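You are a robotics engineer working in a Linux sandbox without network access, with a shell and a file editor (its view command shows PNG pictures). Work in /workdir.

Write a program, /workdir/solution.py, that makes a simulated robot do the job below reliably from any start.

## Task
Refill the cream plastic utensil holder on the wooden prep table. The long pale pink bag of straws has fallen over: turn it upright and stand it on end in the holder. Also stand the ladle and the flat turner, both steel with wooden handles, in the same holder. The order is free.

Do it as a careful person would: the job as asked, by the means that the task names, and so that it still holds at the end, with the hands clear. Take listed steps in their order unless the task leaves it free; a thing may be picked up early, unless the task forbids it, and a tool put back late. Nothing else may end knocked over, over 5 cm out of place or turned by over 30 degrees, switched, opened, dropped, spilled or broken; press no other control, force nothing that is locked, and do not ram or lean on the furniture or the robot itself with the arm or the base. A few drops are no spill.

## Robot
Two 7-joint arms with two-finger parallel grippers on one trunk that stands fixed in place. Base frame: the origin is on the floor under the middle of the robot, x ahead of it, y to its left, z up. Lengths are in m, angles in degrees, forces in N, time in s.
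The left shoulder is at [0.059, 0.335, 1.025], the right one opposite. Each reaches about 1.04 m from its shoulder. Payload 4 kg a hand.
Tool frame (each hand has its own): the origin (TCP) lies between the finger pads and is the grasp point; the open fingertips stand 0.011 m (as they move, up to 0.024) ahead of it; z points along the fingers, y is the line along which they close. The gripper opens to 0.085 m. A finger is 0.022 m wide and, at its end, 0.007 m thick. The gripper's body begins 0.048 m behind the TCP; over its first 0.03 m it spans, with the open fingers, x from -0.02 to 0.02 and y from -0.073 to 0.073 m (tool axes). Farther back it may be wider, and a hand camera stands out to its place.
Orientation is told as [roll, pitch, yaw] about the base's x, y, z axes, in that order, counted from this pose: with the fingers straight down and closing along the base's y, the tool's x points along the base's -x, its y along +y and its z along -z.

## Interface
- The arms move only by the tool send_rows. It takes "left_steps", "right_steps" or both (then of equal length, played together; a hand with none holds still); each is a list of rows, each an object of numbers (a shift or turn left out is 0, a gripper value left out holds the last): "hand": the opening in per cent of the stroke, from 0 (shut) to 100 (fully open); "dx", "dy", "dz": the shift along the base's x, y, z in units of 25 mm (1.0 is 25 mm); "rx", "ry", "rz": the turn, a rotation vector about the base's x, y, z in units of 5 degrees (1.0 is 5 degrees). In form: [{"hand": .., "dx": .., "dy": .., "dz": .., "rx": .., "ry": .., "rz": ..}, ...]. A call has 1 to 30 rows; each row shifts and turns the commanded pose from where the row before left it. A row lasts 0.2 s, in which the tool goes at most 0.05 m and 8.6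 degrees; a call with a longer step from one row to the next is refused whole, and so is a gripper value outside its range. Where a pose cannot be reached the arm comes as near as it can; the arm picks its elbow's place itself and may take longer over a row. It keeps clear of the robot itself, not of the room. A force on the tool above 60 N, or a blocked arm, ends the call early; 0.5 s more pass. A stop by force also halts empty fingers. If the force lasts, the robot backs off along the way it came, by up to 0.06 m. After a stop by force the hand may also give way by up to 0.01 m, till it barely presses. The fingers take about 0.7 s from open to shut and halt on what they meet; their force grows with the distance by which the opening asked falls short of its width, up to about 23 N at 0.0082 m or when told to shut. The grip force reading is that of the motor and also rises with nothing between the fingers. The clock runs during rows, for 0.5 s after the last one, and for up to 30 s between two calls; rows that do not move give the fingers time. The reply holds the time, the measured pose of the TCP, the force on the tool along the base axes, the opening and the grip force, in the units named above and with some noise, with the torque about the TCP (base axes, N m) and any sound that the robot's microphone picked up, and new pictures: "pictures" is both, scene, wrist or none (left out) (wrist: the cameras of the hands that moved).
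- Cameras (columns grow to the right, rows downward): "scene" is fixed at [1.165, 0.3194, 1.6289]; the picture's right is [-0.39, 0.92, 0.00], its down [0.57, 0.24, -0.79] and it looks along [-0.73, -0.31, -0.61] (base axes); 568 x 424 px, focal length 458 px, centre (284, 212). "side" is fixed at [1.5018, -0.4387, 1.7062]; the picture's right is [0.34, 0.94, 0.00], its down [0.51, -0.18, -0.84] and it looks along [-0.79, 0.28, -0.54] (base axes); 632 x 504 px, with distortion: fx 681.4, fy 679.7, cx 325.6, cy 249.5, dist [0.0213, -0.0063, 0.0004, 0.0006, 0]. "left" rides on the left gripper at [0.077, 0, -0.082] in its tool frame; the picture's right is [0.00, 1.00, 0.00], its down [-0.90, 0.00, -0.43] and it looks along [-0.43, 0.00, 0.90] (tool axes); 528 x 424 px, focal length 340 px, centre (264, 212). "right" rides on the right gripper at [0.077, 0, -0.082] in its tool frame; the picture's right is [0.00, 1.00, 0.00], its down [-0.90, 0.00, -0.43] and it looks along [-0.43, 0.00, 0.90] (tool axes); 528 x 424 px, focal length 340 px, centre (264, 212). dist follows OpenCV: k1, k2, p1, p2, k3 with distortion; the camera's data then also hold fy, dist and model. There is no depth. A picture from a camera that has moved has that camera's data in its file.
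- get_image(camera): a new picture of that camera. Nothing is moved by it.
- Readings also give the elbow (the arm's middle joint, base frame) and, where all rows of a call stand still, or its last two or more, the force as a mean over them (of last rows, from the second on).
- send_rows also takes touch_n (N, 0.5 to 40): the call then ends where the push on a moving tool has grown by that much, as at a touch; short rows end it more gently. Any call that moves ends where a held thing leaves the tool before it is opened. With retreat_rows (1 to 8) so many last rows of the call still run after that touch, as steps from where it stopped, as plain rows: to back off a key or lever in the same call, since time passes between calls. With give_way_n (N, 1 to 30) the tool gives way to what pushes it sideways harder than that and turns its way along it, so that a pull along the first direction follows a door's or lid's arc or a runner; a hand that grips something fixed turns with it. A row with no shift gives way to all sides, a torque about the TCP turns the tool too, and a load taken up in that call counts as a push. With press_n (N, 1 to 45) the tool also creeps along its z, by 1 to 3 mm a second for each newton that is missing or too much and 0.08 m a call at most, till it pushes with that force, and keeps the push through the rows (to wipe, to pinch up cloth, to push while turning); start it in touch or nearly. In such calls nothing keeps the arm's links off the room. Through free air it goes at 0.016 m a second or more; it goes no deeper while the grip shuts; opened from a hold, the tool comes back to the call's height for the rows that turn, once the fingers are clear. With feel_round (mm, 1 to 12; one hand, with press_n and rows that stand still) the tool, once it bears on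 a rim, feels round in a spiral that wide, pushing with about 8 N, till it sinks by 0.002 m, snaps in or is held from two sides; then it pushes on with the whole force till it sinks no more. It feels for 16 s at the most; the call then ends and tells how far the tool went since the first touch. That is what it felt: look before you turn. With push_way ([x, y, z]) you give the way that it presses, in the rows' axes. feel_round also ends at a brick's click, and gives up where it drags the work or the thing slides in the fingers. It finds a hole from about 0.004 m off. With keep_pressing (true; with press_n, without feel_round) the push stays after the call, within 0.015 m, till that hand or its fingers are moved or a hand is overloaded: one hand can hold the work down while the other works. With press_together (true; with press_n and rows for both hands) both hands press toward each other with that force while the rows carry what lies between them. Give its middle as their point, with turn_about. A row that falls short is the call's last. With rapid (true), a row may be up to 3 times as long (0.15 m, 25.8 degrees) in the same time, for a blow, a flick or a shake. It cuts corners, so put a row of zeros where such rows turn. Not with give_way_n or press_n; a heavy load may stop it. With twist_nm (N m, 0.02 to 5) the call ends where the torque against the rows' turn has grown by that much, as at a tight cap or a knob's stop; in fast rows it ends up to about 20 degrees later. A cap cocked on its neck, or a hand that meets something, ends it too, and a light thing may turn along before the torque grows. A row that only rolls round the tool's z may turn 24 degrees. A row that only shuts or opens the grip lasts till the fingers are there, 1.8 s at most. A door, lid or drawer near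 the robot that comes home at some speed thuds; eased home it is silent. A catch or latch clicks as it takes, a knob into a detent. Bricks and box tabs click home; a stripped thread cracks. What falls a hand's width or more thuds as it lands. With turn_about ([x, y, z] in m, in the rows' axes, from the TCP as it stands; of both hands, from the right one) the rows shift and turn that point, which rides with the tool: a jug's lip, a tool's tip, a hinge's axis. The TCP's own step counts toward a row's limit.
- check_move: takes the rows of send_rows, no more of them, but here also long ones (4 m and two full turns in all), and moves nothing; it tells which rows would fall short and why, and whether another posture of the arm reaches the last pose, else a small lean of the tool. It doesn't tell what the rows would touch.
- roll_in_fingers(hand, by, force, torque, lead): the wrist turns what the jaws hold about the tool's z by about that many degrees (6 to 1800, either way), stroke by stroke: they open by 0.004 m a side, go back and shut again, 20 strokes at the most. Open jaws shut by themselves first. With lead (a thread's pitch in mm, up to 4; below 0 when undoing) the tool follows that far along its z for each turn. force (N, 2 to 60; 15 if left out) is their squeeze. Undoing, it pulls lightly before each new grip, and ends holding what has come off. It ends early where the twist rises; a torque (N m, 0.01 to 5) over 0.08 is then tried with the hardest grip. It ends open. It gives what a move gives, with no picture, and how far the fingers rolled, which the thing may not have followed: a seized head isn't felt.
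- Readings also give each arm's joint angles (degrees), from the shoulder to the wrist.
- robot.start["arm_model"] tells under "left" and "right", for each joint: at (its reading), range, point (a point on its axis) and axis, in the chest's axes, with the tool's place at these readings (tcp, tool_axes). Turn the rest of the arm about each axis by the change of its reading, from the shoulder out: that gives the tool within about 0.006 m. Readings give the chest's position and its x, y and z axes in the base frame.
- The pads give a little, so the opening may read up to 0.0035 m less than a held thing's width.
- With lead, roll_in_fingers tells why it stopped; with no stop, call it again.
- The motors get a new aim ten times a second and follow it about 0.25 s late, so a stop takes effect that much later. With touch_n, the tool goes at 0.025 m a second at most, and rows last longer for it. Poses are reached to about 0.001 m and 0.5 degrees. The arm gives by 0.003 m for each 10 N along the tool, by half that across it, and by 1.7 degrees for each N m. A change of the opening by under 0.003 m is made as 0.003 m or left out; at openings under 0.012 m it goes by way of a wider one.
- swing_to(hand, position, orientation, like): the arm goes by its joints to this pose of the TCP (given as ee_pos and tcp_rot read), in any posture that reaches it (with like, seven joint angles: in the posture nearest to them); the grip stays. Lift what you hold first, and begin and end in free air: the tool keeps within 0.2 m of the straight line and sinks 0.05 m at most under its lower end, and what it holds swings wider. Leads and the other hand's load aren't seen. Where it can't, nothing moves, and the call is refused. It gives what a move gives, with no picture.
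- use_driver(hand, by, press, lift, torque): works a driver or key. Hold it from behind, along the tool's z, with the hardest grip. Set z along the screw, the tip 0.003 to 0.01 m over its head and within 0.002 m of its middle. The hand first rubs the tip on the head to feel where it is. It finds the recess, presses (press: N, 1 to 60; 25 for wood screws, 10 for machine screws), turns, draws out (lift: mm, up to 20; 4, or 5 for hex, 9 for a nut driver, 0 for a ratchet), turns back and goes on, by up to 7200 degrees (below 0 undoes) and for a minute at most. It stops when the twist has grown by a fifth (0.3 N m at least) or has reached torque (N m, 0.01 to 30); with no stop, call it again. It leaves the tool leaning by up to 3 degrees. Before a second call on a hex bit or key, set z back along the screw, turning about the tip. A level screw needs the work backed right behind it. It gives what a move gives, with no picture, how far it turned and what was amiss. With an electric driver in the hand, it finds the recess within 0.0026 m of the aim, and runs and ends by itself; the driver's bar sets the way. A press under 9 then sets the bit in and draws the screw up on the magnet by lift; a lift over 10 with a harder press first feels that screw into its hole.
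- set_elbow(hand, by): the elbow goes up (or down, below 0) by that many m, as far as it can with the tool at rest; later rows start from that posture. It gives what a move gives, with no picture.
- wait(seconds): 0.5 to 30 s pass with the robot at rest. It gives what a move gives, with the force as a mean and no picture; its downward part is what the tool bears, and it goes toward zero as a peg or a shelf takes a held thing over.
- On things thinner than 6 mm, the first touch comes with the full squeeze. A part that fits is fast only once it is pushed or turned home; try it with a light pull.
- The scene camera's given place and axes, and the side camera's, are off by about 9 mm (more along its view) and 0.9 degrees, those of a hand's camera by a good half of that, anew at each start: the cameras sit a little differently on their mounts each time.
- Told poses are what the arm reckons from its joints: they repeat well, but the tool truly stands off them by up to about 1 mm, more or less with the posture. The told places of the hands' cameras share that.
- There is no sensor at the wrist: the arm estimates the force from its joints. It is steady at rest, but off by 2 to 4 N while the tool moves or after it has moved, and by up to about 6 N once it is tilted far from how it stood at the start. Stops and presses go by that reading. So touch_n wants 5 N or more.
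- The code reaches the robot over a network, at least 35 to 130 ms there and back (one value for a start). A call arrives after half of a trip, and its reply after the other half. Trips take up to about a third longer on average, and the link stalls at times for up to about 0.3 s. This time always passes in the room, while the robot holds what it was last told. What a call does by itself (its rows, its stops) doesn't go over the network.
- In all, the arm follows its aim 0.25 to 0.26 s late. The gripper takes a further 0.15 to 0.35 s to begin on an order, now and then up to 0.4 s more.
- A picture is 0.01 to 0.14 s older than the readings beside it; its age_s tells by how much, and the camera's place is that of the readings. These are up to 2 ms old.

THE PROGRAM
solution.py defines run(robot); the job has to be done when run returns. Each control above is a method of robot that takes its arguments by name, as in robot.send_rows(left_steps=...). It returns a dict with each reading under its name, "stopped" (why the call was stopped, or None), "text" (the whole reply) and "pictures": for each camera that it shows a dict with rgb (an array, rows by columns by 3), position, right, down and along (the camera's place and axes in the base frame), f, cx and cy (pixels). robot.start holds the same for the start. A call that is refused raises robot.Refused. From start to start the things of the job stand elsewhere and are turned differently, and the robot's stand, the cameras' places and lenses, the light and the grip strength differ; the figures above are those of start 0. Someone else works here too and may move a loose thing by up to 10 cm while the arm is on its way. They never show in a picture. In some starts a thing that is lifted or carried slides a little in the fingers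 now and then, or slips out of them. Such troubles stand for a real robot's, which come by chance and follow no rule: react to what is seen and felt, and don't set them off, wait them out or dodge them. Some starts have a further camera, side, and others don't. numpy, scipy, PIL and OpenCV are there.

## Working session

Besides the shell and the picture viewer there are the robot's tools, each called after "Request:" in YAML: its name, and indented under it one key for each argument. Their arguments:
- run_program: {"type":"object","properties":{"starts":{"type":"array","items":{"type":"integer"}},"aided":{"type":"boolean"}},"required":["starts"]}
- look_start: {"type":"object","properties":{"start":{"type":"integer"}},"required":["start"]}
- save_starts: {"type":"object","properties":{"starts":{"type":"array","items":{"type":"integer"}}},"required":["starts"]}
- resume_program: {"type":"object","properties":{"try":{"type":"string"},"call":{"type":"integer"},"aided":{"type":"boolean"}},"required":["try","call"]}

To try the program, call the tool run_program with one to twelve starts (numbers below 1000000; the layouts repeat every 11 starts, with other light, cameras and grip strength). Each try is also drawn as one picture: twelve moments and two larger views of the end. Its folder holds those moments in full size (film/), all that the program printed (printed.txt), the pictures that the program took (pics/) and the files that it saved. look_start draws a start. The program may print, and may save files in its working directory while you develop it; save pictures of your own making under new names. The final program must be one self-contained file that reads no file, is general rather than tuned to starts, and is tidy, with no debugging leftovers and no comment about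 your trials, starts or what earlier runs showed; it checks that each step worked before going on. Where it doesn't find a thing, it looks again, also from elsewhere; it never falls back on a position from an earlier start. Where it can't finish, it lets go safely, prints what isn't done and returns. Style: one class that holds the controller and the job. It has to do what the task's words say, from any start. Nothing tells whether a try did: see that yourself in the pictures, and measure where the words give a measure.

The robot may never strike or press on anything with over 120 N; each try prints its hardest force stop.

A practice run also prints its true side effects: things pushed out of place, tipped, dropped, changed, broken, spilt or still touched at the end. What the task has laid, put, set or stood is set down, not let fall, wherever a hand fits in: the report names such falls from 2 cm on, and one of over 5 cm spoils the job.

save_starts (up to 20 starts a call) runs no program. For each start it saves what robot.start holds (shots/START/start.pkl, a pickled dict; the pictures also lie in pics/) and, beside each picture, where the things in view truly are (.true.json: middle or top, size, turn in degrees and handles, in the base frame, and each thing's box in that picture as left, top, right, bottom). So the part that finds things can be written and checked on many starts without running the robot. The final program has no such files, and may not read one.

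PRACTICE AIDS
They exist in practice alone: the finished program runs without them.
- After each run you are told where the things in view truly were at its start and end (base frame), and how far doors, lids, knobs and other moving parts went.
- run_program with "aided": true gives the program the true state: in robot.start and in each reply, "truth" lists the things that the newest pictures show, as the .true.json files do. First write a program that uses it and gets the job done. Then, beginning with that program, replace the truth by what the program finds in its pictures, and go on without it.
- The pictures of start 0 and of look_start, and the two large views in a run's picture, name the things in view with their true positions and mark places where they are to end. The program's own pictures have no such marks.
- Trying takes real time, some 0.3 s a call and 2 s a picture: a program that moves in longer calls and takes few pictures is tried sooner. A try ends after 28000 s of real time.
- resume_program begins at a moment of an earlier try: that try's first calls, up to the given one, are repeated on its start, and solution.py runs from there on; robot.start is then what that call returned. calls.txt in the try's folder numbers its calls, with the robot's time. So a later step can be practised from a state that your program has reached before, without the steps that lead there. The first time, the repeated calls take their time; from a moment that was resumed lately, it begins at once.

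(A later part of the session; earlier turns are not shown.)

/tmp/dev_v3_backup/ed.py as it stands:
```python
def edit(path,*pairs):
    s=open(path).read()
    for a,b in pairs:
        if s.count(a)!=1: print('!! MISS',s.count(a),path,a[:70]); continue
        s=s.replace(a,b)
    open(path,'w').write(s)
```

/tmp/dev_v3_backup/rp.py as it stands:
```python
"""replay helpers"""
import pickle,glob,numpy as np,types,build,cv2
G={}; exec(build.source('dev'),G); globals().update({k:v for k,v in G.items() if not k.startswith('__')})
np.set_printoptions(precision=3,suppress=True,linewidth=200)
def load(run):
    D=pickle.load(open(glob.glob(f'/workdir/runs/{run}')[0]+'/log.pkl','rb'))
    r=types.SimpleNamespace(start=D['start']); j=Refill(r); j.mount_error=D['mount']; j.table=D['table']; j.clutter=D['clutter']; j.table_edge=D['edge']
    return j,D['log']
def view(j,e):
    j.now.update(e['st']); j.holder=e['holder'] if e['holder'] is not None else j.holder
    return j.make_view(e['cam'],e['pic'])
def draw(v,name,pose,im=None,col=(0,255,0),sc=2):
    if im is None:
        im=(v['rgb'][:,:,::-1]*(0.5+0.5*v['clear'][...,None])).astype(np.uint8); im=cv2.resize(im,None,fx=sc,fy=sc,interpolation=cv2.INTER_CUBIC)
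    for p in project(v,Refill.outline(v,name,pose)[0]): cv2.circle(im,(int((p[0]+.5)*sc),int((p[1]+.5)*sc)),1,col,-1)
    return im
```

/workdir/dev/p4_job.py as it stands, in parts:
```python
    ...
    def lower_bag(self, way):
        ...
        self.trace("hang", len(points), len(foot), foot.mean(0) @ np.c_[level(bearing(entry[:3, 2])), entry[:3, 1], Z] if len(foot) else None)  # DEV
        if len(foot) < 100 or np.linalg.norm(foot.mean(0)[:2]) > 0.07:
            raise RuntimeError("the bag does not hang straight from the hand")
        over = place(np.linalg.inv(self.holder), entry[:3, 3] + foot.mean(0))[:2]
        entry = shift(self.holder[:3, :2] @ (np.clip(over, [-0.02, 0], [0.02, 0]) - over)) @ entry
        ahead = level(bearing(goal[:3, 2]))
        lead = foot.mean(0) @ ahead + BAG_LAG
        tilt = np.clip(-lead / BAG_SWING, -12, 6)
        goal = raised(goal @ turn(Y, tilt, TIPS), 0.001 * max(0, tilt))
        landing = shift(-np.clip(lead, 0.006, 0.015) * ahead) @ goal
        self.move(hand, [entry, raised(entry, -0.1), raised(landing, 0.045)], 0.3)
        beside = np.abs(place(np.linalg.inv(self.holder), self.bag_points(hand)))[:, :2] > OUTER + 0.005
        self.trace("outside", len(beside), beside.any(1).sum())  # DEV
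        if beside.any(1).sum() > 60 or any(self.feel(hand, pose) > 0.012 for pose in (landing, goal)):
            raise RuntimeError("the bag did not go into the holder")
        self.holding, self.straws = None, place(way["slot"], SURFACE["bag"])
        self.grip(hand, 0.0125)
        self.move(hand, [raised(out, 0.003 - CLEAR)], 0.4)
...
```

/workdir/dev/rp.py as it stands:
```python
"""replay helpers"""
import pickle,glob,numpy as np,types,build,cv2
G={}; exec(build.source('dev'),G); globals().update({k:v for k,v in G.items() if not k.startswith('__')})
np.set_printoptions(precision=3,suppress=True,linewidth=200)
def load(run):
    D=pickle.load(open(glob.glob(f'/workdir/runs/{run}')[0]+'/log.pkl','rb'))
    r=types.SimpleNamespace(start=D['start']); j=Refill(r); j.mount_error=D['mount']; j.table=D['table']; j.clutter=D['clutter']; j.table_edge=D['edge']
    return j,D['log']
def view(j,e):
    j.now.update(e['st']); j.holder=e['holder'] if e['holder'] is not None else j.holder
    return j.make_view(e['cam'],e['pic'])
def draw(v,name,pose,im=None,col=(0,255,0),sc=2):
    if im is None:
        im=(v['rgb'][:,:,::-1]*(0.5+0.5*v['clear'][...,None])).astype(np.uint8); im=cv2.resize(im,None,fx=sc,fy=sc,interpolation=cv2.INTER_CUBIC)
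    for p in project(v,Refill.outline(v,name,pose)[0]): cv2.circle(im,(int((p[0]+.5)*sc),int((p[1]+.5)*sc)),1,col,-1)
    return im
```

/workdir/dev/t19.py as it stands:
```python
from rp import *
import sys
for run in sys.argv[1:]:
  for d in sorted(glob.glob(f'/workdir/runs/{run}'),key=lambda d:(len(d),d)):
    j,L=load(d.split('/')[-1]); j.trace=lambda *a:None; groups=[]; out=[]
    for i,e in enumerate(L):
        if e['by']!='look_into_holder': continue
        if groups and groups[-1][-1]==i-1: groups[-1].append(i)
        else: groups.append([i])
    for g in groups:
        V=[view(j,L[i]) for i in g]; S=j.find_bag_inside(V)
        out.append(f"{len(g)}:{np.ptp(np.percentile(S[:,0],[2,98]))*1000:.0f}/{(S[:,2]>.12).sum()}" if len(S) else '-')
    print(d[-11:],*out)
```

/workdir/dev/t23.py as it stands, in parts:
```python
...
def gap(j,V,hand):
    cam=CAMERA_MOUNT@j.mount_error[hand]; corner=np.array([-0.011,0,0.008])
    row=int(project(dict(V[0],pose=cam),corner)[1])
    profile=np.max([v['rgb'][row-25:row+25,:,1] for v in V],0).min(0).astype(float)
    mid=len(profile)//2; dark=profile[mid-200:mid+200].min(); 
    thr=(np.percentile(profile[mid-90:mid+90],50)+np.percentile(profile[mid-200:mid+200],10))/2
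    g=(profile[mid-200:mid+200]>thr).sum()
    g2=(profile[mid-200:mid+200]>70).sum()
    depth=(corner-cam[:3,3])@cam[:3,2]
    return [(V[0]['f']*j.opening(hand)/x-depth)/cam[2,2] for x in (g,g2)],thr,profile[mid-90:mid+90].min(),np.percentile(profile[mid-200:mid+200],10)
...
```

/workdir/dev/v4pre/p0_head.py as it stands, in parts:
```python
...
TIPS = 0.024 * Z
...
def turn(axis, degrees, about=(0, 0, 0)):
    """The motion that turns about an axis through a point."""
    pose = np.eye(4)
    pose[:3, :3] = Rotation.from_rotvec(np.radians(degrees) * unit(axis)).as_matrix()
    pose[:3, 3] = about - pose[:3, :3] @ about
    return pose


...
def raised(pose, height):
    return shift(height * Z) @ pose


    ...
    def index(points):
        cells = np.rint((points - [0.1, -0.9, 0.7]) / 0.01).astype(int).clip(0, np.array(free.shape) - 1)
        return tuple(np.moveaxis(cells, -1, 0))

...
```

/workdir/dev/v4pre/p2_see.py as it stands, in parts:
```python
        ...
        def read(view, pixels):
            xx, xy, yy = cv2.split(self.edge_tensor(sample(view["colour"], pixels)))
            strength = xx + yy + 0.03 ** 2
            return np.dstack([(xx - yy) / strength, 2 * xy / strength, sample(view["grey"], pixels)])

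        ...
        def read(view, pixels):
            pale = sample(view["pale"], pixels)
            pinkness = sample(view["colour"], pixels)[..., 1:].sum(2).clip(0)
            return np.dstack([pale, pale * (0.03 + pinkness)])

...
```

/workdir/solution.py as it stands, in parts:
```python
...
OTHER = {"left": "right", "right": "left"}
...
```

```bash
cd /workdir/dev; python3 - <<'EOF'
s=open('t23.py').read()
a=s.index("    mid=len(profile)"); b=s.index("    depth=")
s=s[:a]+'''    mid=len(profile)//2; thr=np.median(profile[mid-90:mid+90])/2
    g,g2=[np.argmax(profile[mid:]<t)+np.argmax(profile[:mid][::-1]<t) for t in (thr,70)]
'''+s[b:]
open('t23.py','w').write(s)
EOF
python3 t23.py '026_*' '017_*' '016_*' 2>&1 | cut -c1-90 | grep -v Key | head -26;  python3 t23.py '026_*' '017_*' | tail -1
```

```text
_start20 |  -0.8 |   0.7   0.1 thr 93 bg 143 dk 21 |  -1.0  -1.0 thr 104 bg 126 dk 5
_start21 |   2.9 |  -1.0  -2.0 thr 104 bg 128 dk 30 |   0.8   0.8 thr 108 bg 153 dk 25
_start22 |   1.0 |   0.3   0.3 thr 82 bg 117 dk 22 |  -0.1  -0.1 thr 112 bg 125 dk 19
_start23 |   0.4 |   0.1  -1.0 thr 111 bg 183 dk 29 |  -1.3  -1.8 thr 111 bg 173 dk 26
_start24 |   6.4 |  -5.1  -5.1 thr 98 bg 132 dk 30 |   0.9   0.4 thr 124 bg 156 dk 31
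_start25 |  -0.2 |   0.1   0.1 thr 104 bg 138 dk 22 |  -0.7  -0.7 thr 95 bg 155 dk 24
_start26 |  -2.2 |   1.2   0.7 thr 106 bg 118 dk 24 |   0.4   0.4 thr 71 bg 115 dk 14
_start27 |   5.2 |  -2.4  -2.9 thr 112 bg 170 dk 34 |  -0.5  -1.7 thr 126 bg 209 dk 38
_start28 |  -0.9 |   1.5   0.4 thr 106 bg 161 dk 28 |  -0.1  -0.6 thr 110 bg 111 dk 29
_start29 |   2.2 |  -1.9  -2.5 thr 104 bg 171 dk 31 |   0.7   0.7 thr 105 bg 177 dk 24
_start30 |   0.6 |  -0.6  -0.6 thr 86 bg 139 dk 29 |  40.6  -0.6 thr 110 bg 86 dk 23
_start31 |   3.2 |  -0.2  -0.2 thr 82 bg 117 dk 16 |  -0.2  -0.2 thr 104 bg 132 dk 21
7_start0 |  -0.2 |   1.0   0.6 thr 126 bg 145 dk 36 |   1.2   0.5 thr 100 bg 134 dk 21
7_start1 |  -0.0 |   0.1   0.1 thr 96 bg 148 dk 19 |  -0.1  -0.6 thr 105 bg 179 dk 21
7_start4 |   0.4 |   0.1   0.1 thr 100 bg 118 dk 18 |  -0.7  -0.7 thr 74 bg 119 dk 18
7_start6 |   0.9 |  -0.2  -0.7 thr 96 bg 137 dk 25 |  -0.9  -1.4 thr 125 bg 164 dk 31
_start16 |   1.9 |  -0.9  -1.9 thr 114 bg 168 dk 34 |  -0.4  -1.0 thr 127 bg 211 dk 42
start901 |   2.5 |   0.7   0.2 thr 96 bg 123 dk 28 |  -1.3  -1.3 thr 102 bg 153 dk 18
start904 |   1.7 |  -0.5  -0.5 thr 89 bg 109 dk 24 |   2.3   2.3 thr 106 bg 134 dk 27
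start905 |   1.9 |  -1.0  -1.0 thr 87 bg 114 dk 17 |  -1.3  -1.8 thr 92 bg 140 dk 23
start910 |  -1.8 |   1.5   1.1 thr 104 bg 144 dk 26 |   0.2   0.2 thr 119 bg 127 dk 33
start911 |   1.4 |  -0.1  -0.5 thr 93 bg 121 dk 23 |   0.1  -0.4 thr 109 bg 164 dk 24
start917 |  -1.5 |  -1.7  -2.4 thr 106 bg 146 dk 24 |  -0.4  -0.4 thr 96 bg 156 dk 35
start920 |  -0.4 |  -0.1  -0.1 thr 102 bg 166 dk 29 |   0.3  -0.9 thr 127 bg 250 dk 44
Traceback (most recent call last):
  File "/workdir/dev/t23.py", line 22, in <module>
2.0342797916789452 [(np.float64(0.6605979633765956), np.float64(1.3088294961642006)), (np.float64(0.27225253360264506), np.float64(1.3829013427689112))]
```

View /workdir/runs/026_start23/film.png

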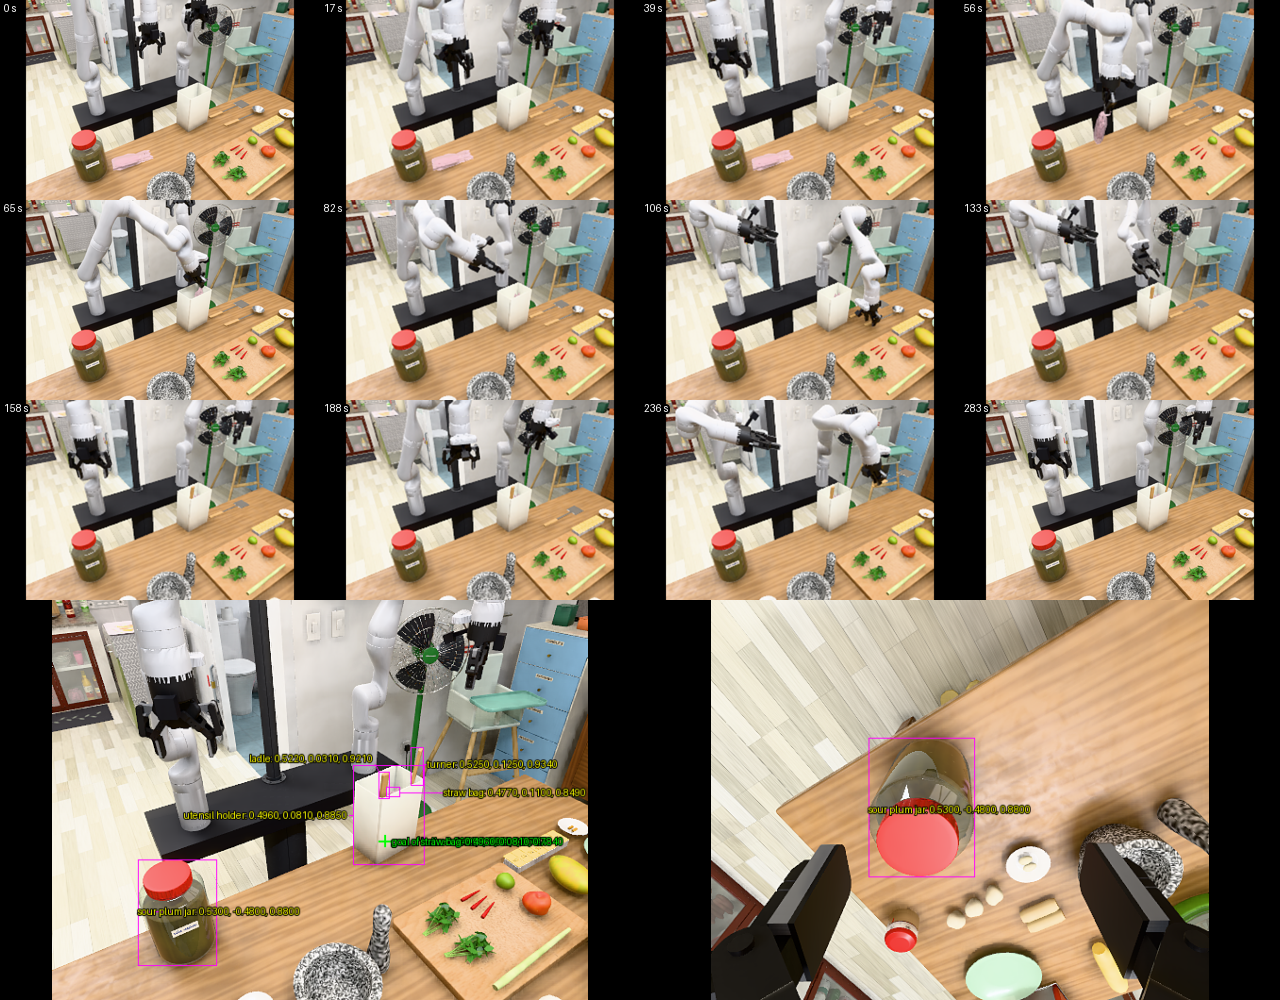

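```bash
cd /workdir/dev; python3 t19.py '026_*'; grep -E "hang|outside|straws|way |felt right|grip right|stopped|in holder" ../runs/026_start23/trace.txt | cut -c1-150
```

```text
026_start20 3:68/1504 3:68/1546 3:60/833 3:60/1155
026_start21 3:68/1350 3:52/441 3:60/513
026_start22 3:56/908 3:64/703 3:60/715 3:60/705 3:60/715 3:60/812 3:56/667
026_start23 3:92/888 3:76/322 3:76/312 3:76/467
026_start24 3:60/1237 3:56/934 3:56/937 3:56/936 3:56/931 3:56/1090 3:56/941 3:56/934 3:56/954 3:56/953 3:56/943 3:56/1079 3:56/1096 3:56/961 3:56/951 3:56/929 3:56/952 3:56/973 3:56/1095 3:56/1086 3:56/926
026_start25 3:64/1287 3:56/936 3:52/549
026_start26 3:56/389 3:64/653 3:60/112 3:60/110 3:60/144 3:68/721
026_start27 3:72/1286 3:60/715 3:64/1104 3:64/1263 3:64/679 3:52/457
026_start28 3:64/1107 3:64/875 3:60/682 3:56/639 3:56/630 3:60/682
026_start29 3:60/1348 3:52/590 3:60/1338
026_start30 3:68/1459 3:68/1396 3:60/643 3:60/560
026_start31 3:52/789 2:64/2178 3:56/785 3:56/911 3:56/801 3:56/1177
42 way right 0.768 (0.021, 8, 1) heading 95.772 [0.029 0.    0.018]
51   felt right [ 0.59  -0.234  0.811] [-0.    -0.    -0.001] [-0.6, -0.4, 0.7]
54   grip right 0 0.002 24.8
61 hang 4411 1517 [-0.008  0.015 -0.15 ]
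65 outside 0 0
68   felt right [0.493 0.117 0.968] [0.    0.001 0.001] [-0.1, 0.5, 0.0]
69   felt right [0.493 0.125 0.97 ] [-0.    -0.001 -0.001] [-1.0, -0.3, -0.3]
71   grip right 0.012 0.013 0.0
74   grip right 0.035 0.035 0.1
84 straws 5138 [-0.028 -0.032  0.03 ] [0.024 0.016 0.083] [0.068 0.044 0.198]
97 way left 0.753 (0.035, 10, 1) heading -8.617 [-0.034 -0.014  0.001]
130 stopped stopped in row 22 (left hand): the force on the tool changed by as much as was asked; the commanded pose now l
141 ladle in holder 0.621 [-0.04  -0.007 -0.003] [-0.099 -0.148  0.984]
141 straws 3757 [-0.016 -0.032  0.03 ] [0.03  0.017 0.073] [0.068 0.044 0.168]
162 way left 2.448 (0.085, -15, 1) heading -90.018 [0.521 0.488 0.785]
201 ladle in holder 0.662 [-0.04  -0.008 -0.003] [-0.1   -0.151  0.983]
201 straws 3637 [-0.016 -0.032  0.03 ] [0.03  0.017 0.073] [0.068 0.044 0.168]
217 way left 3.148 (0.035, 30, -1) heading 35.58 [ 0.034 -0.021  0.004]
259 stopped stopped in row 22 (left hand): the force on the tool changed by as much as was asked; the commanded pose now l
272 ladle in holder 0.519 [-0.039 -0.008 -0.012] [-0.098 -0.14   0.985]
272 turner in holder 0.722 [ 0.035 -0.02   0.005] [ 0.044 -0.09   0.995]
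272 straws 4183 [-0.024 -0.032  0.03 ] [0.03  0.017 0.08 ] [0.068 0.044 0.198]
```

```bash
cd /workdir/dev; python3 - <<'EOF'
from rp import *
j,L=load('026_start23')
print([(i,e['cam'],e['by'][:6],int(e['st']['clock'])) for i,e in enumerate(L) if e['by'] in('look_into_holder',) or (50<e['st']['clock']<90)])
EOF
```

```text
[(15, 'left', 'aim', 61), (16, 'right', 'aim', 61), (17, 'left', 'bag_po', 61), (18, 'scene', 'bag_po', 61), (19, 'left', 'bag_po', 65), (20, 'scene', 'bag_po', 65), (21, 'left', 'put_in', 77), (22, 'right', 'put_in', 77), (23, 'right', 'look_i', 79), (24, 'right', 'look_i', 81), (25, 'right', 'look_i', 84), (35, 'left', 'look_i', 136), (36, 'left', 'look_i', 138), (37, 'left', 'look_i', 140), (52, 'left', 'look_i', 195), (53, 'left', 'look_i', 198), (54, 'left', 'look_i', 200), (64, 'left', 'look_i', 266), (65, 'left', 'look_i', 270), (66, 'left', 'look_i', 272)]
```

```bash
cd /workdir/dev; python3 show.py 026_start23 4 0.75 15 16 23 24 25 35 36 37 64 65 66
```

```text
(no output)
```

View /workdir/dev/m.png

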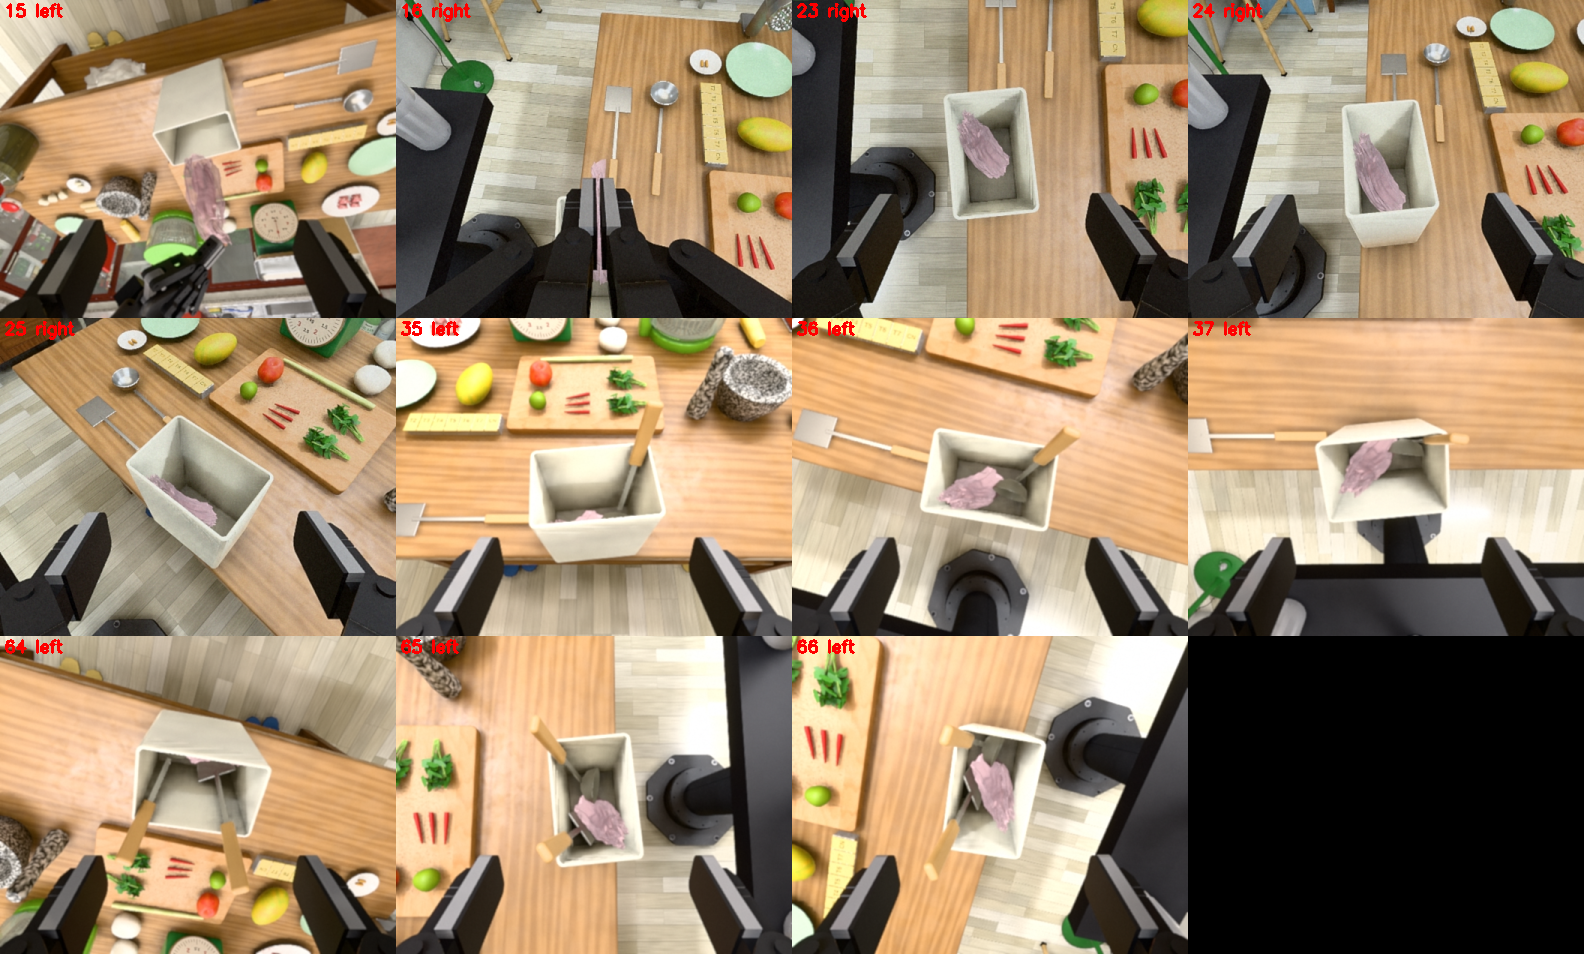

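```bash
cd /workdir/dev; cat exp_bag.py; grep -n "" ../runs/026_start23/calls.txt | sed -n 38,62p | cut -c1-140
```

```text
"""exp_bag.py RUN -> solution.py that runs lower_bag from the moment before aim; prints the call to resume from"""
import sys,build,pickle,re
run=sys.argv[1]
D=pickle.load(open(f'/workdir/runs/{run}/log.pkl','rb')); L=D['log']
i=[k for k,e in enumerate(L) if e['by']=='bag_points' and e['cam']!='scene'][-2]; e=L[i]; hand='left' if e['cam']=='right' else 'right'
calls=[l.split() for l in open(f'/workdir/runs/{run}/calls.txt') if l.split() and l.split()[0].isdigit()]
c=[int(x[0]) for x in calls if x[3]=='wait' and float(x[1])<=e['st']['clock']+0.2][-1]-1
st={k:v for k,v in D['start'].items() if k not in('pictures','truth')}
blob=pickle.dumps(dict(start=st,mount=D['mount'],table=D['table'],clutter=D['clutter'],edge=D['edge'],holder=e['holder'],hand=hand,H=[t for x in L for t in x['truth'] or [] if t['name']=='utensil holder'][0]))
src=build.source('dev')+f'''
def dev_run(robot):
    import pickle,builtins,types
    D=pickle.loads({blob!r}); now=dict(robot.start)
    class R:
        start=dict(D['start']); Refused=robot.Refused
        def __getattr__(s,k): return getattr(robot,k)
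    j=Refill(R()); j.now.update({{k:v for k,v in now.items()}}); j.mount_error=D['mount']; j.table=D['table']; j.clutter=D['clutter']; j.table_edge=D['edge']; j.holder=D['holder']; hand=D['hand']
    j.trace=lambda *w: builtins.print(*[np.round(x,3) if isinstance(x,(float,np.ndarray)) else x for x in w]) if w[0] in('hang','stopped','short') else None
    slot=min((s for s,_ in j.slots('bag')),key=lambda s:apart(j.pose(hand),raised(j.holder@s@np.linalg.inv(BAG_GRIP)@BAG_ENTRY,ENTRY)))
    F=frame(np.array([*D['H']['centre'][:2],.784]),Z,level(D['H']['yaw']))
    if F[:3,0]@(j.pose(hand)[:3,2])<0: F=F@turn(Z,180)
    Fi=np.linalg.inv(F); ims=[]
    def see(tag):
        s=robot.get_image(camera='scene'); b=[t for t in s.get('truth') or [] if t['name']=='straw bag']; h=[t for t in s.get('truth') or [] if t['name']=='utensil holder']
        if not b: b=[t for t in robot.get_image(camera=hand).get('truth') or [] if t['name']=='straw bag']
        mm=lambda p:np.rint(1000*place(Fi,np.array(p))).astype(int).tolist()
        builtins.print(tag,'tips',mm(place(j.pose(hand),TIPS)),'tilt',round(np.degrees(np.arccos(min(1,-j.pose(hand)[2,2])))),'op',round(j.opening(hand)*1000),j.joints(hand).round().astype(int),*(['c',mm(b[0]['centre']),'x',min(mm(p)[0] for p in b[0]['corners']),max(mm(p)[0] for p in b[0]['corners']),'top',round(1000*(b[0]['top_z']-.784))] if b else []),*(['H',mm(h[0]['centre'])[:2]] if h else []))
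    def wrap(n):
        f=getattr(j,n)
        def g(*a,**k):
            r=f(*a,**k)
            if j.pose(hand)[2,3]<1.01 or j.holding is None: see(n)
            return r
        setattr(j,n,g)
    for n in('move','feel','grip'): wrap(n)
    j.holding=('bag',hand)
    {sys.argv[2] if len(sys.argv)>2 else 'pass'}
    j.lower_bag(dict(hand=hand,slot=slot,grip=BAG_GRIP)); robot.wait(seconds=1); see('end')
'''
open('/workdir/solution.py','w').write(src); print(run,'call',c)
38:38 51.2 s send_rows
39:39 53.5 s send_rows
40:40 53.6 s check_move
41:41 56.2 s send_rows
42:42 56.2 s check_move
43:43 59.6 s send_rows
44:44 61.0 s wait
45:45 61.0 s get_image
46:46 61.1 s get_image
47:47 61.2 s check_move
48:48 61.3 s get_image
49:49 61.4 s get_image
50:50 61.5 s check_move
51:51 65.3 s send_rows
52:52 65.3 s get_image
53:53 65.4 s get_image
54:54 68.1 s send_rows
55:55 69.2 s send_rows
56:56 70.7 s send_rows
57:57 70.7 s check_move
58:58 72.9 s send_rows
59:59 74.1 s send_rows
60:60 74.1 s check_move
61:61 75.9 s send_rows
62:62 75.9 s check_move
```

```bash
cd /workdir/dev; python3 - <<'EOF'
s=open('exp_bag.py').read()
s=s.replace("H=[t for x in L for t in x['truth'] or [] if t['name']=='utensil holder'][0]","H=([t for x in L for t in x['truth'] or [] if t['name']=='utensil holder']+[dict(centre=e['holder'][:3,3].tolist(),yaw=float(__import__('numpy').degrees(__import__('numpy').arctan2(e['holder'][1,0],e['holder'][0,0]))))])[0]")
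s=s.replace("if not b: b=[t for t in robot.get_image(camera=hand).get('truth')","if not b: b=[t for t in (robot.get_image(camera=hand).get('truth') or [])+(robot.get_image(camera=OTHER[hand]).get('truth') or [])")
open('exp_bag.py','w').write(s)
EOF
python3 exp_bag.py 026_start23; grep -n "if not b" ../solution.py
```

```text
026_start23 call 43
1512:        if not b: b=[t for t in (robot.get_image(camera=hand).get('truth') or [])+(robot.get_image(camera=OTHER[hand]).get('truth') or []) or [] if t['name']=='straw bag']
```

Request:
resume_program:
  try: "026_start23"
  call: 43
  aided: true

```text
start 23: the program ran to its end; ended at 79 s after 29 calls; force stops 0; side effects: none; picture: runs/027_start23/film.png
truly, at the start (base frame, m): ladle middle [0.622, 0.357, 0.793], turned 87.0 degrees; turner middle [0.52, 0.34, 0.784], turned 90.0 degrees; straw bag middle [0.576, -0.31, 0.795], turned 169.0 degrees; utensil holder middle [0.496, 0.081, 0.885], turned 95.0 degrees
truly, at the end (base frame, m): ladle middle [0.622, 0.357, 0.793], turned 87.0 degrees; utensil box top [0.496, 0.081, 0.784], turned 95.0 degrees; turner middle [0.52, 0.34, 0.784], turned 90.0 degrees; straw bag middle [0.476, 0.112, 0.854]; utensil holder middle [0.496, 0.081, 0.885], turned 95.0 degrees; chilli middle [0.77, 0.12, 0.807], turned 90.0 degrees; lime middle [0.79, 0.21, 0.822], turned 90.0 degrees; chilli middle [0.795, 0.12, 0.807], turned 98.0 degrees; basil bunch middle [0.79, 0.0, 0.816], turned 100.0 degrees; morning pill box sunday lid middle [0.741, 0.31, 0.804], turned to -0.0 degrees (shut 0.0, open 110.0); chilli middle [0.82, 0.12, 0.807], turned 106.0 degrees; morning pill box saturday lid middle [0.741, 0.34, 0.804], turned to -0.0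 degrees (shut 0.0, open 110.0)
truly, parts that move: morning pill box sunday lid turns from 0 (shut) to 110 (open) degrees: -0 at the start, -0 to -0 on the way, -0 at the end; morning pill box saturday lid turns from 0 (shut) to 110 (open) degrees: -0 at the start, -0 to -0 on the way, -0 at the end; morning pill box friday lid turns from 0 (shut) to 110 (open) degrees: -0 at the start, -0 to -0 on the way, -0 at the end; morning pill box thursday lid turns from 0 (shut) to 110 (open) degrees: -0 at the start, -0 to -0 on the way, -0 at the end; morning pill box wednesday lid turns from 0 (shut) to 110 (open) degrees: -0 at the start, -0 to -0 on the way, -0 at the end; morning pill box tuesday lid turns from 0 (shut) to 110 (open) degrees: -0 at the start, -0 to -0 on the way, -0 at the end
hang 4232 1458 [-0.008  0.015 -0.15 ]
feel tips [52, 1, 166] tilt 33 op 2 [ 43  36  19  80 -49  61  90] c [27, -10, 94] x -25 69 top 176 H [1, 1]
feel tips [57, -1, 165] tilt 33 op 2 [ 44  37  19  79 -49  61  90] c [31, -10, 93] x -24 71 top 176 H [1, 1]
grip tips [57, -1, 165] tilt 32 op 13 [ 44  37  20  80 -49  60  90] c [34, 15, 71] x -26 72 top 155 H [1, 1]
move tips [56, 0, 168] tilt 12 op 13 [ 55  44  28  59 -30  76  67] c [34, 18, 70] x -25 72 top 154 H [1, 1]
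grip tips [56, 0, 168] tilt 12 op 35 [ 55  43  28  59 -30  76  67] c [34, 18, 70] x -25 72 top 154 H [1, 1]
move tips [57, 0, 214] tilt 12 op 35 [ 54  43  29  52 -30  84  65] c [34, 18, 70] x -25 72 top 154 H [1, 1]
move tips [57, 0, 296] tilt 35 op 85 [ 43  31  21  66 -45  76  79] c [34, 18, 70] x -25 72 top 154 H [1, 1]
end tips [57, 0, 296] tilt 35 op 85 [ 43  31  21  66 -45  76  79] c [34, 18, 70] x -25 72 top 154 H [1, 1]
```

```bash
cd /workdir/runs; for r in 018* 019* 02[0-5]*; do echo $r; grep -E "^(hang|feel|end)" $r/printed.txt | sed -E 's/\[ *-?[0-9]+( +-?[0-9]+){6} *\]//' | cut -c1-110; done; for s in 20 21 22 23 24 25 26 27 28 29 30 31; do echo $s $(grep -E "hang" 026_start$s/trace.txt | tail -1) $(grep -E "way right.*0.018\]" 026_start$s/trace.txt | tail -1 | awk '{print $5,$6}') $(grep "grip right 0 " 026_start$s/trace.txt | tail -1 | awk '{print $5,$6}'); done
```

```text
018_start16
019_start16
hang 3643 923 [-0.031 -0.017 -0.148]
feel tips [56, -1, 171] tilt 41 op 1 c [30, 3, 107] x -2 69 top 187 H [0, 0]
020_start16
hang 3618 916 [-0.031 -0.017 -0.148]
feel tips [57, 0, 171] tilt 41 op 1  c [30, 3, 108] x -4 54 top 188 H [0, 0]
021_start16
hang 3620 924 [-0.031 -0.017 -0.148]
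feel tips [56, -2, 170] tilt 41 op 1  c [28, 1, 107] x -8 53 top 187 H [0, 0]
end tips [56, 0, 294] tilt 35 op 85  c [40, 0, 80] x -2 70 top 167 H [0, 0]
022_start0
hang 2678 948 [ 0.013 -0.004 -0.151]
feel tips [57, 2, 162] tilt 20 op 1  c [53, 2, 88] x 29 65 top 173 H [3, -1]
end tips [57, 0, 293] tilt 35 op 85  c [53, 0, 87] x 30 71 top 177 H [3, -1]
023_start917
hang 1820 1030 [ 0.02  -0.    -0.165]
feel tips [58, 1, 165] tilt 20 op 1  c [49, -6, 85] x 30 68 top 174 H [0, 0]
end tips [58, 1, 295] tilt 35 op 85  c [51, -13, 85] x 31 70 top 176 H [0, 0]
024_start917
hang 1841 1022 [ 0.019 -0.    -0.164]
feel tips [38, 0, 164] tilt 23 op 2  c [44, -9, 85] x 9 70 top 174 H [0, 0]
feel tips [59, 2, 164] tilt 23 op 1  c [46, -5, 86] x 8 69 top 173 H [0, 0]
end tips [59, 1, 295] tilt 35 op 85  c [44, -16, 86] x 9 70 top 178 H [0, 0]
025_start0
hang 2748 974 [ 0.012 -0.005 -0.151]
feel tips [38, 1, 164] tilt 23 op 1  c [32, 0, 89] x 2 61 top 175 H [0, 0]
feel tips [57, 1, 164] tilt 23 op 1  c [43, 1, 89] x 6 70 top 174 H [1, 0]
end tips [57, 1, 293] tilt 34 op 85  c [44, 4, 84] x 4 71 top 173 H [1, 0]
20 247 stopped stopped in row 21 (left hand): the force on the tool changed by as much as was asked; the commanded pose now l (0.021, 8, 0.002 33.9
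21 197 stopped stopped in row 22 (left hand): the force on the tool changed by as much as was asked; the commanded pose now l (0.019, 0, 0.002 20.5
22 561 stopped stopped in row 21 (left hand): the force on the tool changed by as much as was asked; the commanded pose now l (0.023, 15, 0.002 16.1
23 259 stopped stopped in row 22 (left hand): the force on the tool changed by as much as was asked; the commanded pose now l (0.021, 8, 0.002 24.8
24 206 hang 500 281 [-0.029 0.032 -0.154] (0.021, 8, 0.002 21.1
25 232 stopped stopped in row 20 (left hand): the force on the tool changed by as much as was asked; the commanded pose now l (0.023, 15, 0.002 25.0
26 428 stopped stopped in row 21 (left hand): the force on the tool changed by as much as was asked; the commanded pose now l (0.023, 15, 0.018 22.5
27 444 stopped stopped in row 3 (left hand): the force on the tool changed by as much as was asked; the commanded pose now li (0.019, 0, 0.002 14.2
28 372 stopped stopped in row 3 (left hand): the force on the tool changed by as much as was asked; the commanded pose now li (0.021, 8, 0.002 23.7
29 208 stopped stopped in row 22 (left hand): the force on the tool changed by as much as was asked; the commanded pose now l (0.023, 15, 0.002 38.5
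30 366 stopped stopped in row 21 (right hand): the force on the tool changed by as much as was asked; the commanded pose now (0.019, 0, 0.018 39.1
31 486 stopped stopped in row 3 (left hand): the force on the tool changed by as much as was asked; the commanded pose now li (0.023, 15, 0.002 29.7
```

```bash
cd /workdir/dev; for s in 20 21 22 23 24 25 26 27 28 29 30 31; do echo $s $(grep -E "^[0-9]+ hang" ../runs/026_start$s/trace.txt | cut -d' ' -f3-); done; python3 exp_bag.py 026_start23 "globals()['BAG_LAG']=0.0"
```

```text
20 2812 1117 [-0.002 -0.001 -0.152]
21 2460 494 [-0.014 -0. -0.147]
22 2175 1069 [-0.006 -0.002 -0.158]
23 4411 1517 [-0.008 0.015 -0.15 ]
24 0 0 None 500 281 [-0.029 0.032 -0.154]
25 3722 1231 [ 0.001 -0.008 -0.152]
26 1065 511 [ 0.009 -0.003 -0.156]
27 1896 748 [-0.004 0.001 -0.16 ]
28 2618 989 [-0.011 0.005 -0.15 ]
29 2553 992 [ 0.009 -0.004 -0.156]
30 2095 773 [-0.023 -0.009 -0.148]
31
026_start23 call 43
```

Request:
resume_program:
  try: "026_start23"
  call: 43
  aided: true

```text
start 23: the program ran to its end; ended at 80 s after 29 calls; force stops 0; side effects: none; picture: runs/028_start23/film.png
truly, at the start (base frame, m): ladle middle [0.622, 0.357, 0.793], turned 87.0 degrees; turner middle [0.52, 0.34, 0.784], turned 90.0 degrees; straw bag middle [0.576, -0.31, 0.795], turned 169.0 degrees; utensil holder middle [0.496, 0.081, 0.885], turned 95.0 degrees
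truly, at the end (base frame, m): ladle middle [0.622, 0.357, 0.793], turned 87.0 degrees; turner middle [0.52, 0.34, 0.784], turned 90.0 degrees; straw bag middle [0.478, 0.116, 0.86]; utensil holder middle [0.496, 0.081, 0.885], turned 95.0 degrees; chilli middle [0.77, 0.12, 0.807], turned 90.0 degrees; lime middle [0.79, 0.21, 0.822], turned 90.0 degrees; chilli middle [0.795, 0.12, 0.807], turned 98.0 degrees; basil bunch middle [0.79, 0.0, 0.816], turned 100.0 degrees; morning pill box sunday lid middle [0.741, 0.31, 0.804], turned to -0.0 degrees (shut 0.0, open 110.0); chilli middle [0.82, 0.12, 0.807], turned 106.0 degrees; morning pill box saturday lid middle [0.741, 0.34, 0.804], turned to -0.0 degrees (shut 0.0, open 110.0)
truly, parts that move: morning pill box sunday lid turns from 0 (shut) to 110 (open) degrees: -0 at the start, -0 to -0 on the way, -0 at the end; morning pill box saturday lid turns from 0 (shut) to 110 (open) degrees: -0 at the start, -0 to -0 on the way, -0 at the end; morning pill box friday lid turns from 0 (shut) to 110 (open) degrees: -0 at the start, -0 to -0 on the way, -0 at the end; morning pill box thursday lid turns from 0 (shut) to 110 (open) degrees: -0 at the start, -0 to -0 on the way, -0 at the end
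hang 4330 1493 [-0.008  0.015 -0.15 ]
feel tips [52, 0, 170] tilt 40 op 2 [ 39  36  17  85 -57  59 100] c [31, -2, 96] x -19 68 top 182 H [1, 1]
feel tips [57, 1, 170] tilt 40 op 2 [ 39  36  17  84 -57  59  99] c [36, -5, 95] x -13 71 top 181 H [1, 1]
grip tips [57, 0, 170] tilt 40 op 13 [ 39  36  17  84 -57  59  99] c [38, 12, 78] x -14 72 top 164 H [1, 1]
move tips [58, 0, 168] tilt 12 op 13 [ 55  44  29  59 -31  77  67] c [38, 15, 76] x -14 72 top 163 H [1, 1]
grip tips [58, 0, 169] tilt 12 op 35 [ 55  44  29  59 -31  77  67] c [38, 15, 76] x -14 72 top 163 H [1, 1]
move tips [57, 1, 214] tilt 12 op 35 [ 55  43  30  52 -31  84  65] c [38, 15, 76] x -14 72 top 163 H [1, 1]
move tips [57, 0, 295] tilt 35 op 85 [ 43  31  22  66 -46  76  79] c [38, 15, 76] x -14 72 top 163 H [1, 1]
end tips [57, 0, 295] tilt 35 op 85 [ 43  31  22  66 -46  76  79] c [38, 15, 76] x -14 72 top 163 H [1, 1]
```

```bash
cd /workdir/dev; cp p4_job.py /tmp/p4_noroll.py; cat > /tmp/e.py <<'EOF'
from ed import edit
edit('p4_job.py',
 ('''        goal = raised(goal @ turn(Y, tilt, TIPS), 0.001 * max(0, tilt))
''','''        roll = np.clip(np.degrees(foot.mean(0) @ goal[:3, 1] / 0.15), -6, 6)
        goal = raised(goal @ turn(Y, tilt, TIPS), 0.001 * max(0, tilt))
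        goal = turn(np.cross(Z, goal[:3, 1]), roll, goal[:3, 3] + 0.02 * Z) @ goal
'''))
EOF
PYTHONPATH=. python3 /tmp/e.py; python3 exp_bag.py 026_start23 "globals()['BAG_LAG']=0.006"
```

```text
026_start23 call 43
```

Request:
resume_program:
  try: "026_start23"
  call: 43
  aided: true

```text
start 23: the program ran to its end; ended at 80 s after 29 calls; force stops 0; side effects: none; picture: runs/029_start23/film.png
truly, at the start (base frame, m): ladle middle [0.622, 0.357, 0.793], turned 87.0 degrees; turner middle [0.52, 0.34, 0.784], turned 90.0 degrees; straw bag middle [0.576, -0.31, 0.795], turned 169.0 degrees; utensil holder middle [0.496, 0.081, 0.885], turned 95.0 degrees
truly, at the end (base frame, m): ladle middle [0.622, 0.357, 0.793], turned 87.0 degrees; utensil box top [0.496, 0.081, 0.784], turned 95.0 degrees; turner middle [0.52, 0.34, 0.784], turned 90.0 degrees; straw bag middle [0.482, 0.113, 0.861]; utensil holder middle [0.496, 0.081, 0.885], turned 95.0 degrees; chilli middle [0.77, 0.12, 0.807], turned 90.0 degrees; lime middle [0.79, 0.21, 0.822], turned 90.0 degrees; chilli middle [0.795, 0.12, 0.807], turned 98.0 degrees; basil bunch middle [0.79, 0.0, 0.816], turned 100.0 degrees; morning pill box sunday lid middle [0.741, 0.31, 0.804], turned to -0.0 degrees (shut 0.0, open 110.0); chilli middle [0.82, 0.12, 0.807], turned 106.0 degrees; morning pill box saturday lid middle [0.741, 0.34, 0.804], turned to -0.0 degrees (shut 0.0, open 110.0)
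truly, parts that move: morning pill box sunday lid turns from 0 (shut) to 110 (open) degrees: -0 at the start, -0 to -0 on the way, -0 at the end; morning pill box saturday lid turns from 0 (shut) to 110 (open) degrees: -0 at the start, -0 to -0 on the way, -0 at the end; morning pill box friday lid turns from 0 (shut) to 110 (open) degrees: -0 at the start, -0 to -0 on the way, -0 at the end; morning pill box thursday lid turns from 0 (shut) to 110 (open) degrees: -0 at the start, -0 to -0 on the way, -0 at the end
hang 4342 1497 [-0.007  0.015 -0.15 ]
feel tips [51, 3, 166] tilt 36 op 2 [ 40  39  18  77 -52  67  90] c [30, -5, 94] x -20 67 top 177 H [1, 1]
feel tips [57, 4, 166] tilt 36 op 2 [ 40  39  18  78 -52  66  90] c [34, -5, 93] x -19 71 top 176 H [1, 1]
grip tips [57, 5, 166] tilt 36 op 13 [ 40  39  18  78 -52  66  90] c [33, 3, 81] x -22 71 top 168 H [1, 0]
move tips [57, 0, 167] tilt 12 op 13 [ 54  44  28  59 -30  77  67] c [33, 12, 77] x -22 70 top 162 H [1, 1]
grip tips [57, 0, 167] tilt 12 op 35 [ 54  44  28  59 -30  77  67] c [34, 12, 77] x -22 70 top 161 H [1, 1]
move tips [57, 0, 214] tilt 12 op 35 [ 54  43  29  52 -30  84  65] c [34, 12, 77] x -22 70 top 161 H [1, 1]
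move tips [58, -1, 296] tilt 35 op 85 [ 44  32  23  66 -46  76  79] c [34, 12, 77] x -22 70 top 161 H [1, 1]
end tips [58, -1, 296] tilt 35 op 85 [ 44  32  23  66 -46  76  79] c [34, 12, 77] x -22 70 top 161 H [1, 1]
```

```bash
cd /workdir/dev; sed -i 's|/{(S\[:,2\]>.12).sum()}|/{np.percentile(S[:,2],95)*1000:.0f}/{len(S)}|; s|{len(g)}:||' t19.py; (python3 t19.py '026_start2[0-35-9]' '026_start3*' > /tmp/a.txt & python3 t19.py '017_*' '016_*' > /tmp/b.txt; wait); cat /tmp/a.txt /tmp/b.txt | cut -c1-150
```

```text
026_start20 68/174/5199 68/180/4833 60/168/3326 60/168/4506
026_start21 68/168/5014 52/150/2617 60/162/2271
026_start22 56/168/3828 64/156/3713 60/158/3716 60/162/3696 60/162/3689 60/156/3698 56/168/1933
026_start23 92/156/5112 76/132/3734 76/132/3641 76/138/4050
026_start25 64/174/4551 56/168/3593 52/156/2650
026_start26 56/144/2595 64/156/2578 60/132/1278 60/132/1254 60/138/1385 68/162/3076
026_start27 72/161/5064 60/162/3474 64/168/4091 64/168/4103 64/150/3693 52/180/1485
026_start28 64/168/4745 64/156/4101 60/156/3731 56/156/3442 56/156/3427 60/156/3730
026_start29 60/174/4439 52/162/2763 60/174/4052
026_start30 68/174/5153 68/174/4261 60/168/2532 60/156/2971
026_start31 52/162/3578 64/186/4342 56/162/3655 56/162/3588 56/162/3649 56/168/4432
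/017_start0 40/162/2865 44/156/3256 44/174/2294
/017_start1 52/180/3870 44/162/2970 44/162/3031 44/162/2984 40/186/1273
/017_start4 52/168/3042 64/180/4147 56/168/2832
/017_start6 56/168/4196 56/156/3324 56/162/3493
017_start16 108/114/691 104/102/545 100/108/606 104/144/1547 120/126/4154 112/108/1454 48/138/1182
17_start901 56/168/3961 44/156/2874 56/168/3801 56/168/3816 56/174/3927 56/168/3805 56/168/3856 56/162/3952
17_start904 48/174/3780 40/168/1558 32/174/1627
17_start905 52/180/4007 36/168/2987 40/168/2661
17_start910 52/168/3716 64/180/4161 64/180/4470
17_start911 64/174/4783 64/174/3965 56/168/3843
17_start917 36/168/3005 48/174/3246 40/168/2876 40/168/2851 38/168/3177 48/174/1896
17_start920 52/168/3863 52/174/4040 48/174/4076 56/174/4254
/016_start0 32/156/2655 40/156/3092 40/156/3049 40/156/3094 40/156/2983 40/156/3077 40/156/2993 40/156/3086 40/156/3035 40/156/3031 40/156/3041
/016_start1 56/174/4616 48/162/3701 40/162/3190
/016_start4 - - - -
/016_start6 76/168/5397 64/156/3597 64/156/3815 68/150/4289
016_start16 72/168/5302 64/174/3118 68/174/2911
16_start901 52/168/3869 48/162/2796 52/168/2126
16_start904 80/168/5618 76/162/4847 76/162/4826 76/162/4815 76/162/4828 76/162/4836 76/162/4807 76/162/4823 76/162/4787 76/162/4819 76/162/4793 76/162
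16_start905 56/168/4098 48/174/4195
16_start910 56/168/3772 68/180/4520 60/168/2697 64/180/4838
16_start911 64/174/4857 68/174/4905
16_start917 36/162/2785 48/180/3954 36/168/2081 48/180/3951
16_start920 56/174/4708
```

```bash
cd /workdir/dev; grep -E "way |in hand|felt|straws|in holder|Trouble|==" ../runs/026_start30/trace.txt | sed -n '8,60p' | cut -c1-140; python3 - <<'EOF'
from rp import *
j,L=load('026_start24')
print([(i,e['cam'],e['by'][:6],int(e['st']['clock'])) for i,e in enumerate(L) if e['by'] in('aim','bag_points')])
EOF
```

```text
118 way left 0.81 (0.035, 10, 1) heading -101.739 [0.026 0.015 0.002]
128   felt left [0.592 0.222 0.807] [ 0.    -0.001 -0.   ] [-1.1, -1.6, 0.5]
138 in hand ladle 0.884 [-0.003  0.     0.003] 0.684
151   felt left [ 0.467 -0.034  1.033] [ 0.     0.001 -0.015] [0.3, 0.4, -0.1]
164 ladle in holder 0.8 [ 0.022 -0.008 -0.003] [-0.382  0.194  0.904]
164 straws 4391 [-0.068 -0.036  0.03 ] [-0.037 -0.008  0.101] [0.008 0.028 0.198]
164 == turner real 728.563
179 way left 0.798 (0.035, 10, 1) heading -102.363 [ 0.034 -0.021  0.004]
188   felt left [0.471 0.221 0.807] [-0.  0.  0.] [-1.3, -0.7, 0.0]
199 in hand turner 0.433 [-0.007 -0.    -0.015] 2.384
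199 way left 0.008 None heading -102.363 [ 0.034 -0.021  0.004]
203 in hand turner 0.494 [-0.003 -0.    -0.001] 1.102
212   felt left [0.504 0.037 1.201] [ 0.001  0.    -0.149] [0.5, 0.5, 0.1]
214 way left 1.0 None heading -102.363 [ 0.034 -0.021  0.004]
218 in hand turner 0.559 [-0.006  0.     0.001] 2.224
226   felt left [0.504 0.032 1.202] [-0.   -0.   -0.15] [-0.4, -0.3, 0.3]
229 way left 2.001 None heading -102.363 [ 0.034 -0.021  0.004]
232 in hand turner 0.45 [0.001 0.    0.002] 0.323
241   felt left [0.503 0.029 1.202] [ 0.    -0.    -0.151] [0.3, 0.1, 0.8]
243 way left 3.002 None heading -102.363 [ 0.034 -0.021  0.004]
246 in hand turner 0.428 [-0.004 -0.     0.001] 1.104
255   felt left [0.502 0.027 1.202] [ 0.001 -0.    -0.152] [0.1, -0.2, 1.6]
258 way left 4.001 None heading -102.363 [ 0.034 -0.021  0.004]
Trouble: something is in the turner's way in the holder
271   felt left [0.472 0.221 0.808] [-0.001  0.    -0.001] [-2.0, -0.1, 2.1]
307 ladle in holder 0.824 [ 0.022 -0.008 -0.005] [-0.371  0.189  0.909]
307 straws 2620 [-0.068 -0.036  0.03 ] [-0.043 -0.008  0.097] [-0.004  0.024  0.198]
307 == turner real 1335.844
323 way right 5.157 (0.035, 0, 1) heading 77.759 [ 0.017 -0.021  0.004]
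338   felt right [0.472 0.167 0.805] [-0.     0.     0.001] [-1.1, 0.3, -0.6]
353 in hand turner 0.654 [ 0.001 -0.     0.001] 0.019
366   felt right [ 0.509 -0.013  1.049] [-0.    -0.    -0.016] [-2.2, 0.0, 1.2]
379 ladle in holder 0.708 [ 0.027  0.001 -0.006] [-0.372  0.149  0.916]
379 turner in holder 0.692 [ 0.02  -0.026  0.004] [ 0.026 -0.063  0.998]
379 straws 3245 [-0.068 -0.04   0.03 ] [-0.044 -0.005  0.087] [-0.004  0.02   0.198]
[(19, 'left', 'aim', 99), (20, 'right', 'aim', 99), (21, 'left', 'bag_po', 99), (22, 'scene', 'bag_po', 99), (41, 'left', 'aim', 206), (42, 'right', 'aim', 206), (43, 'left', 'bag_po', 206), (44, 'scene', 'bag_po', 206), (45, 'left', 'bag_po', 211), (46, 'scene', 'bag_po', 211)]
```

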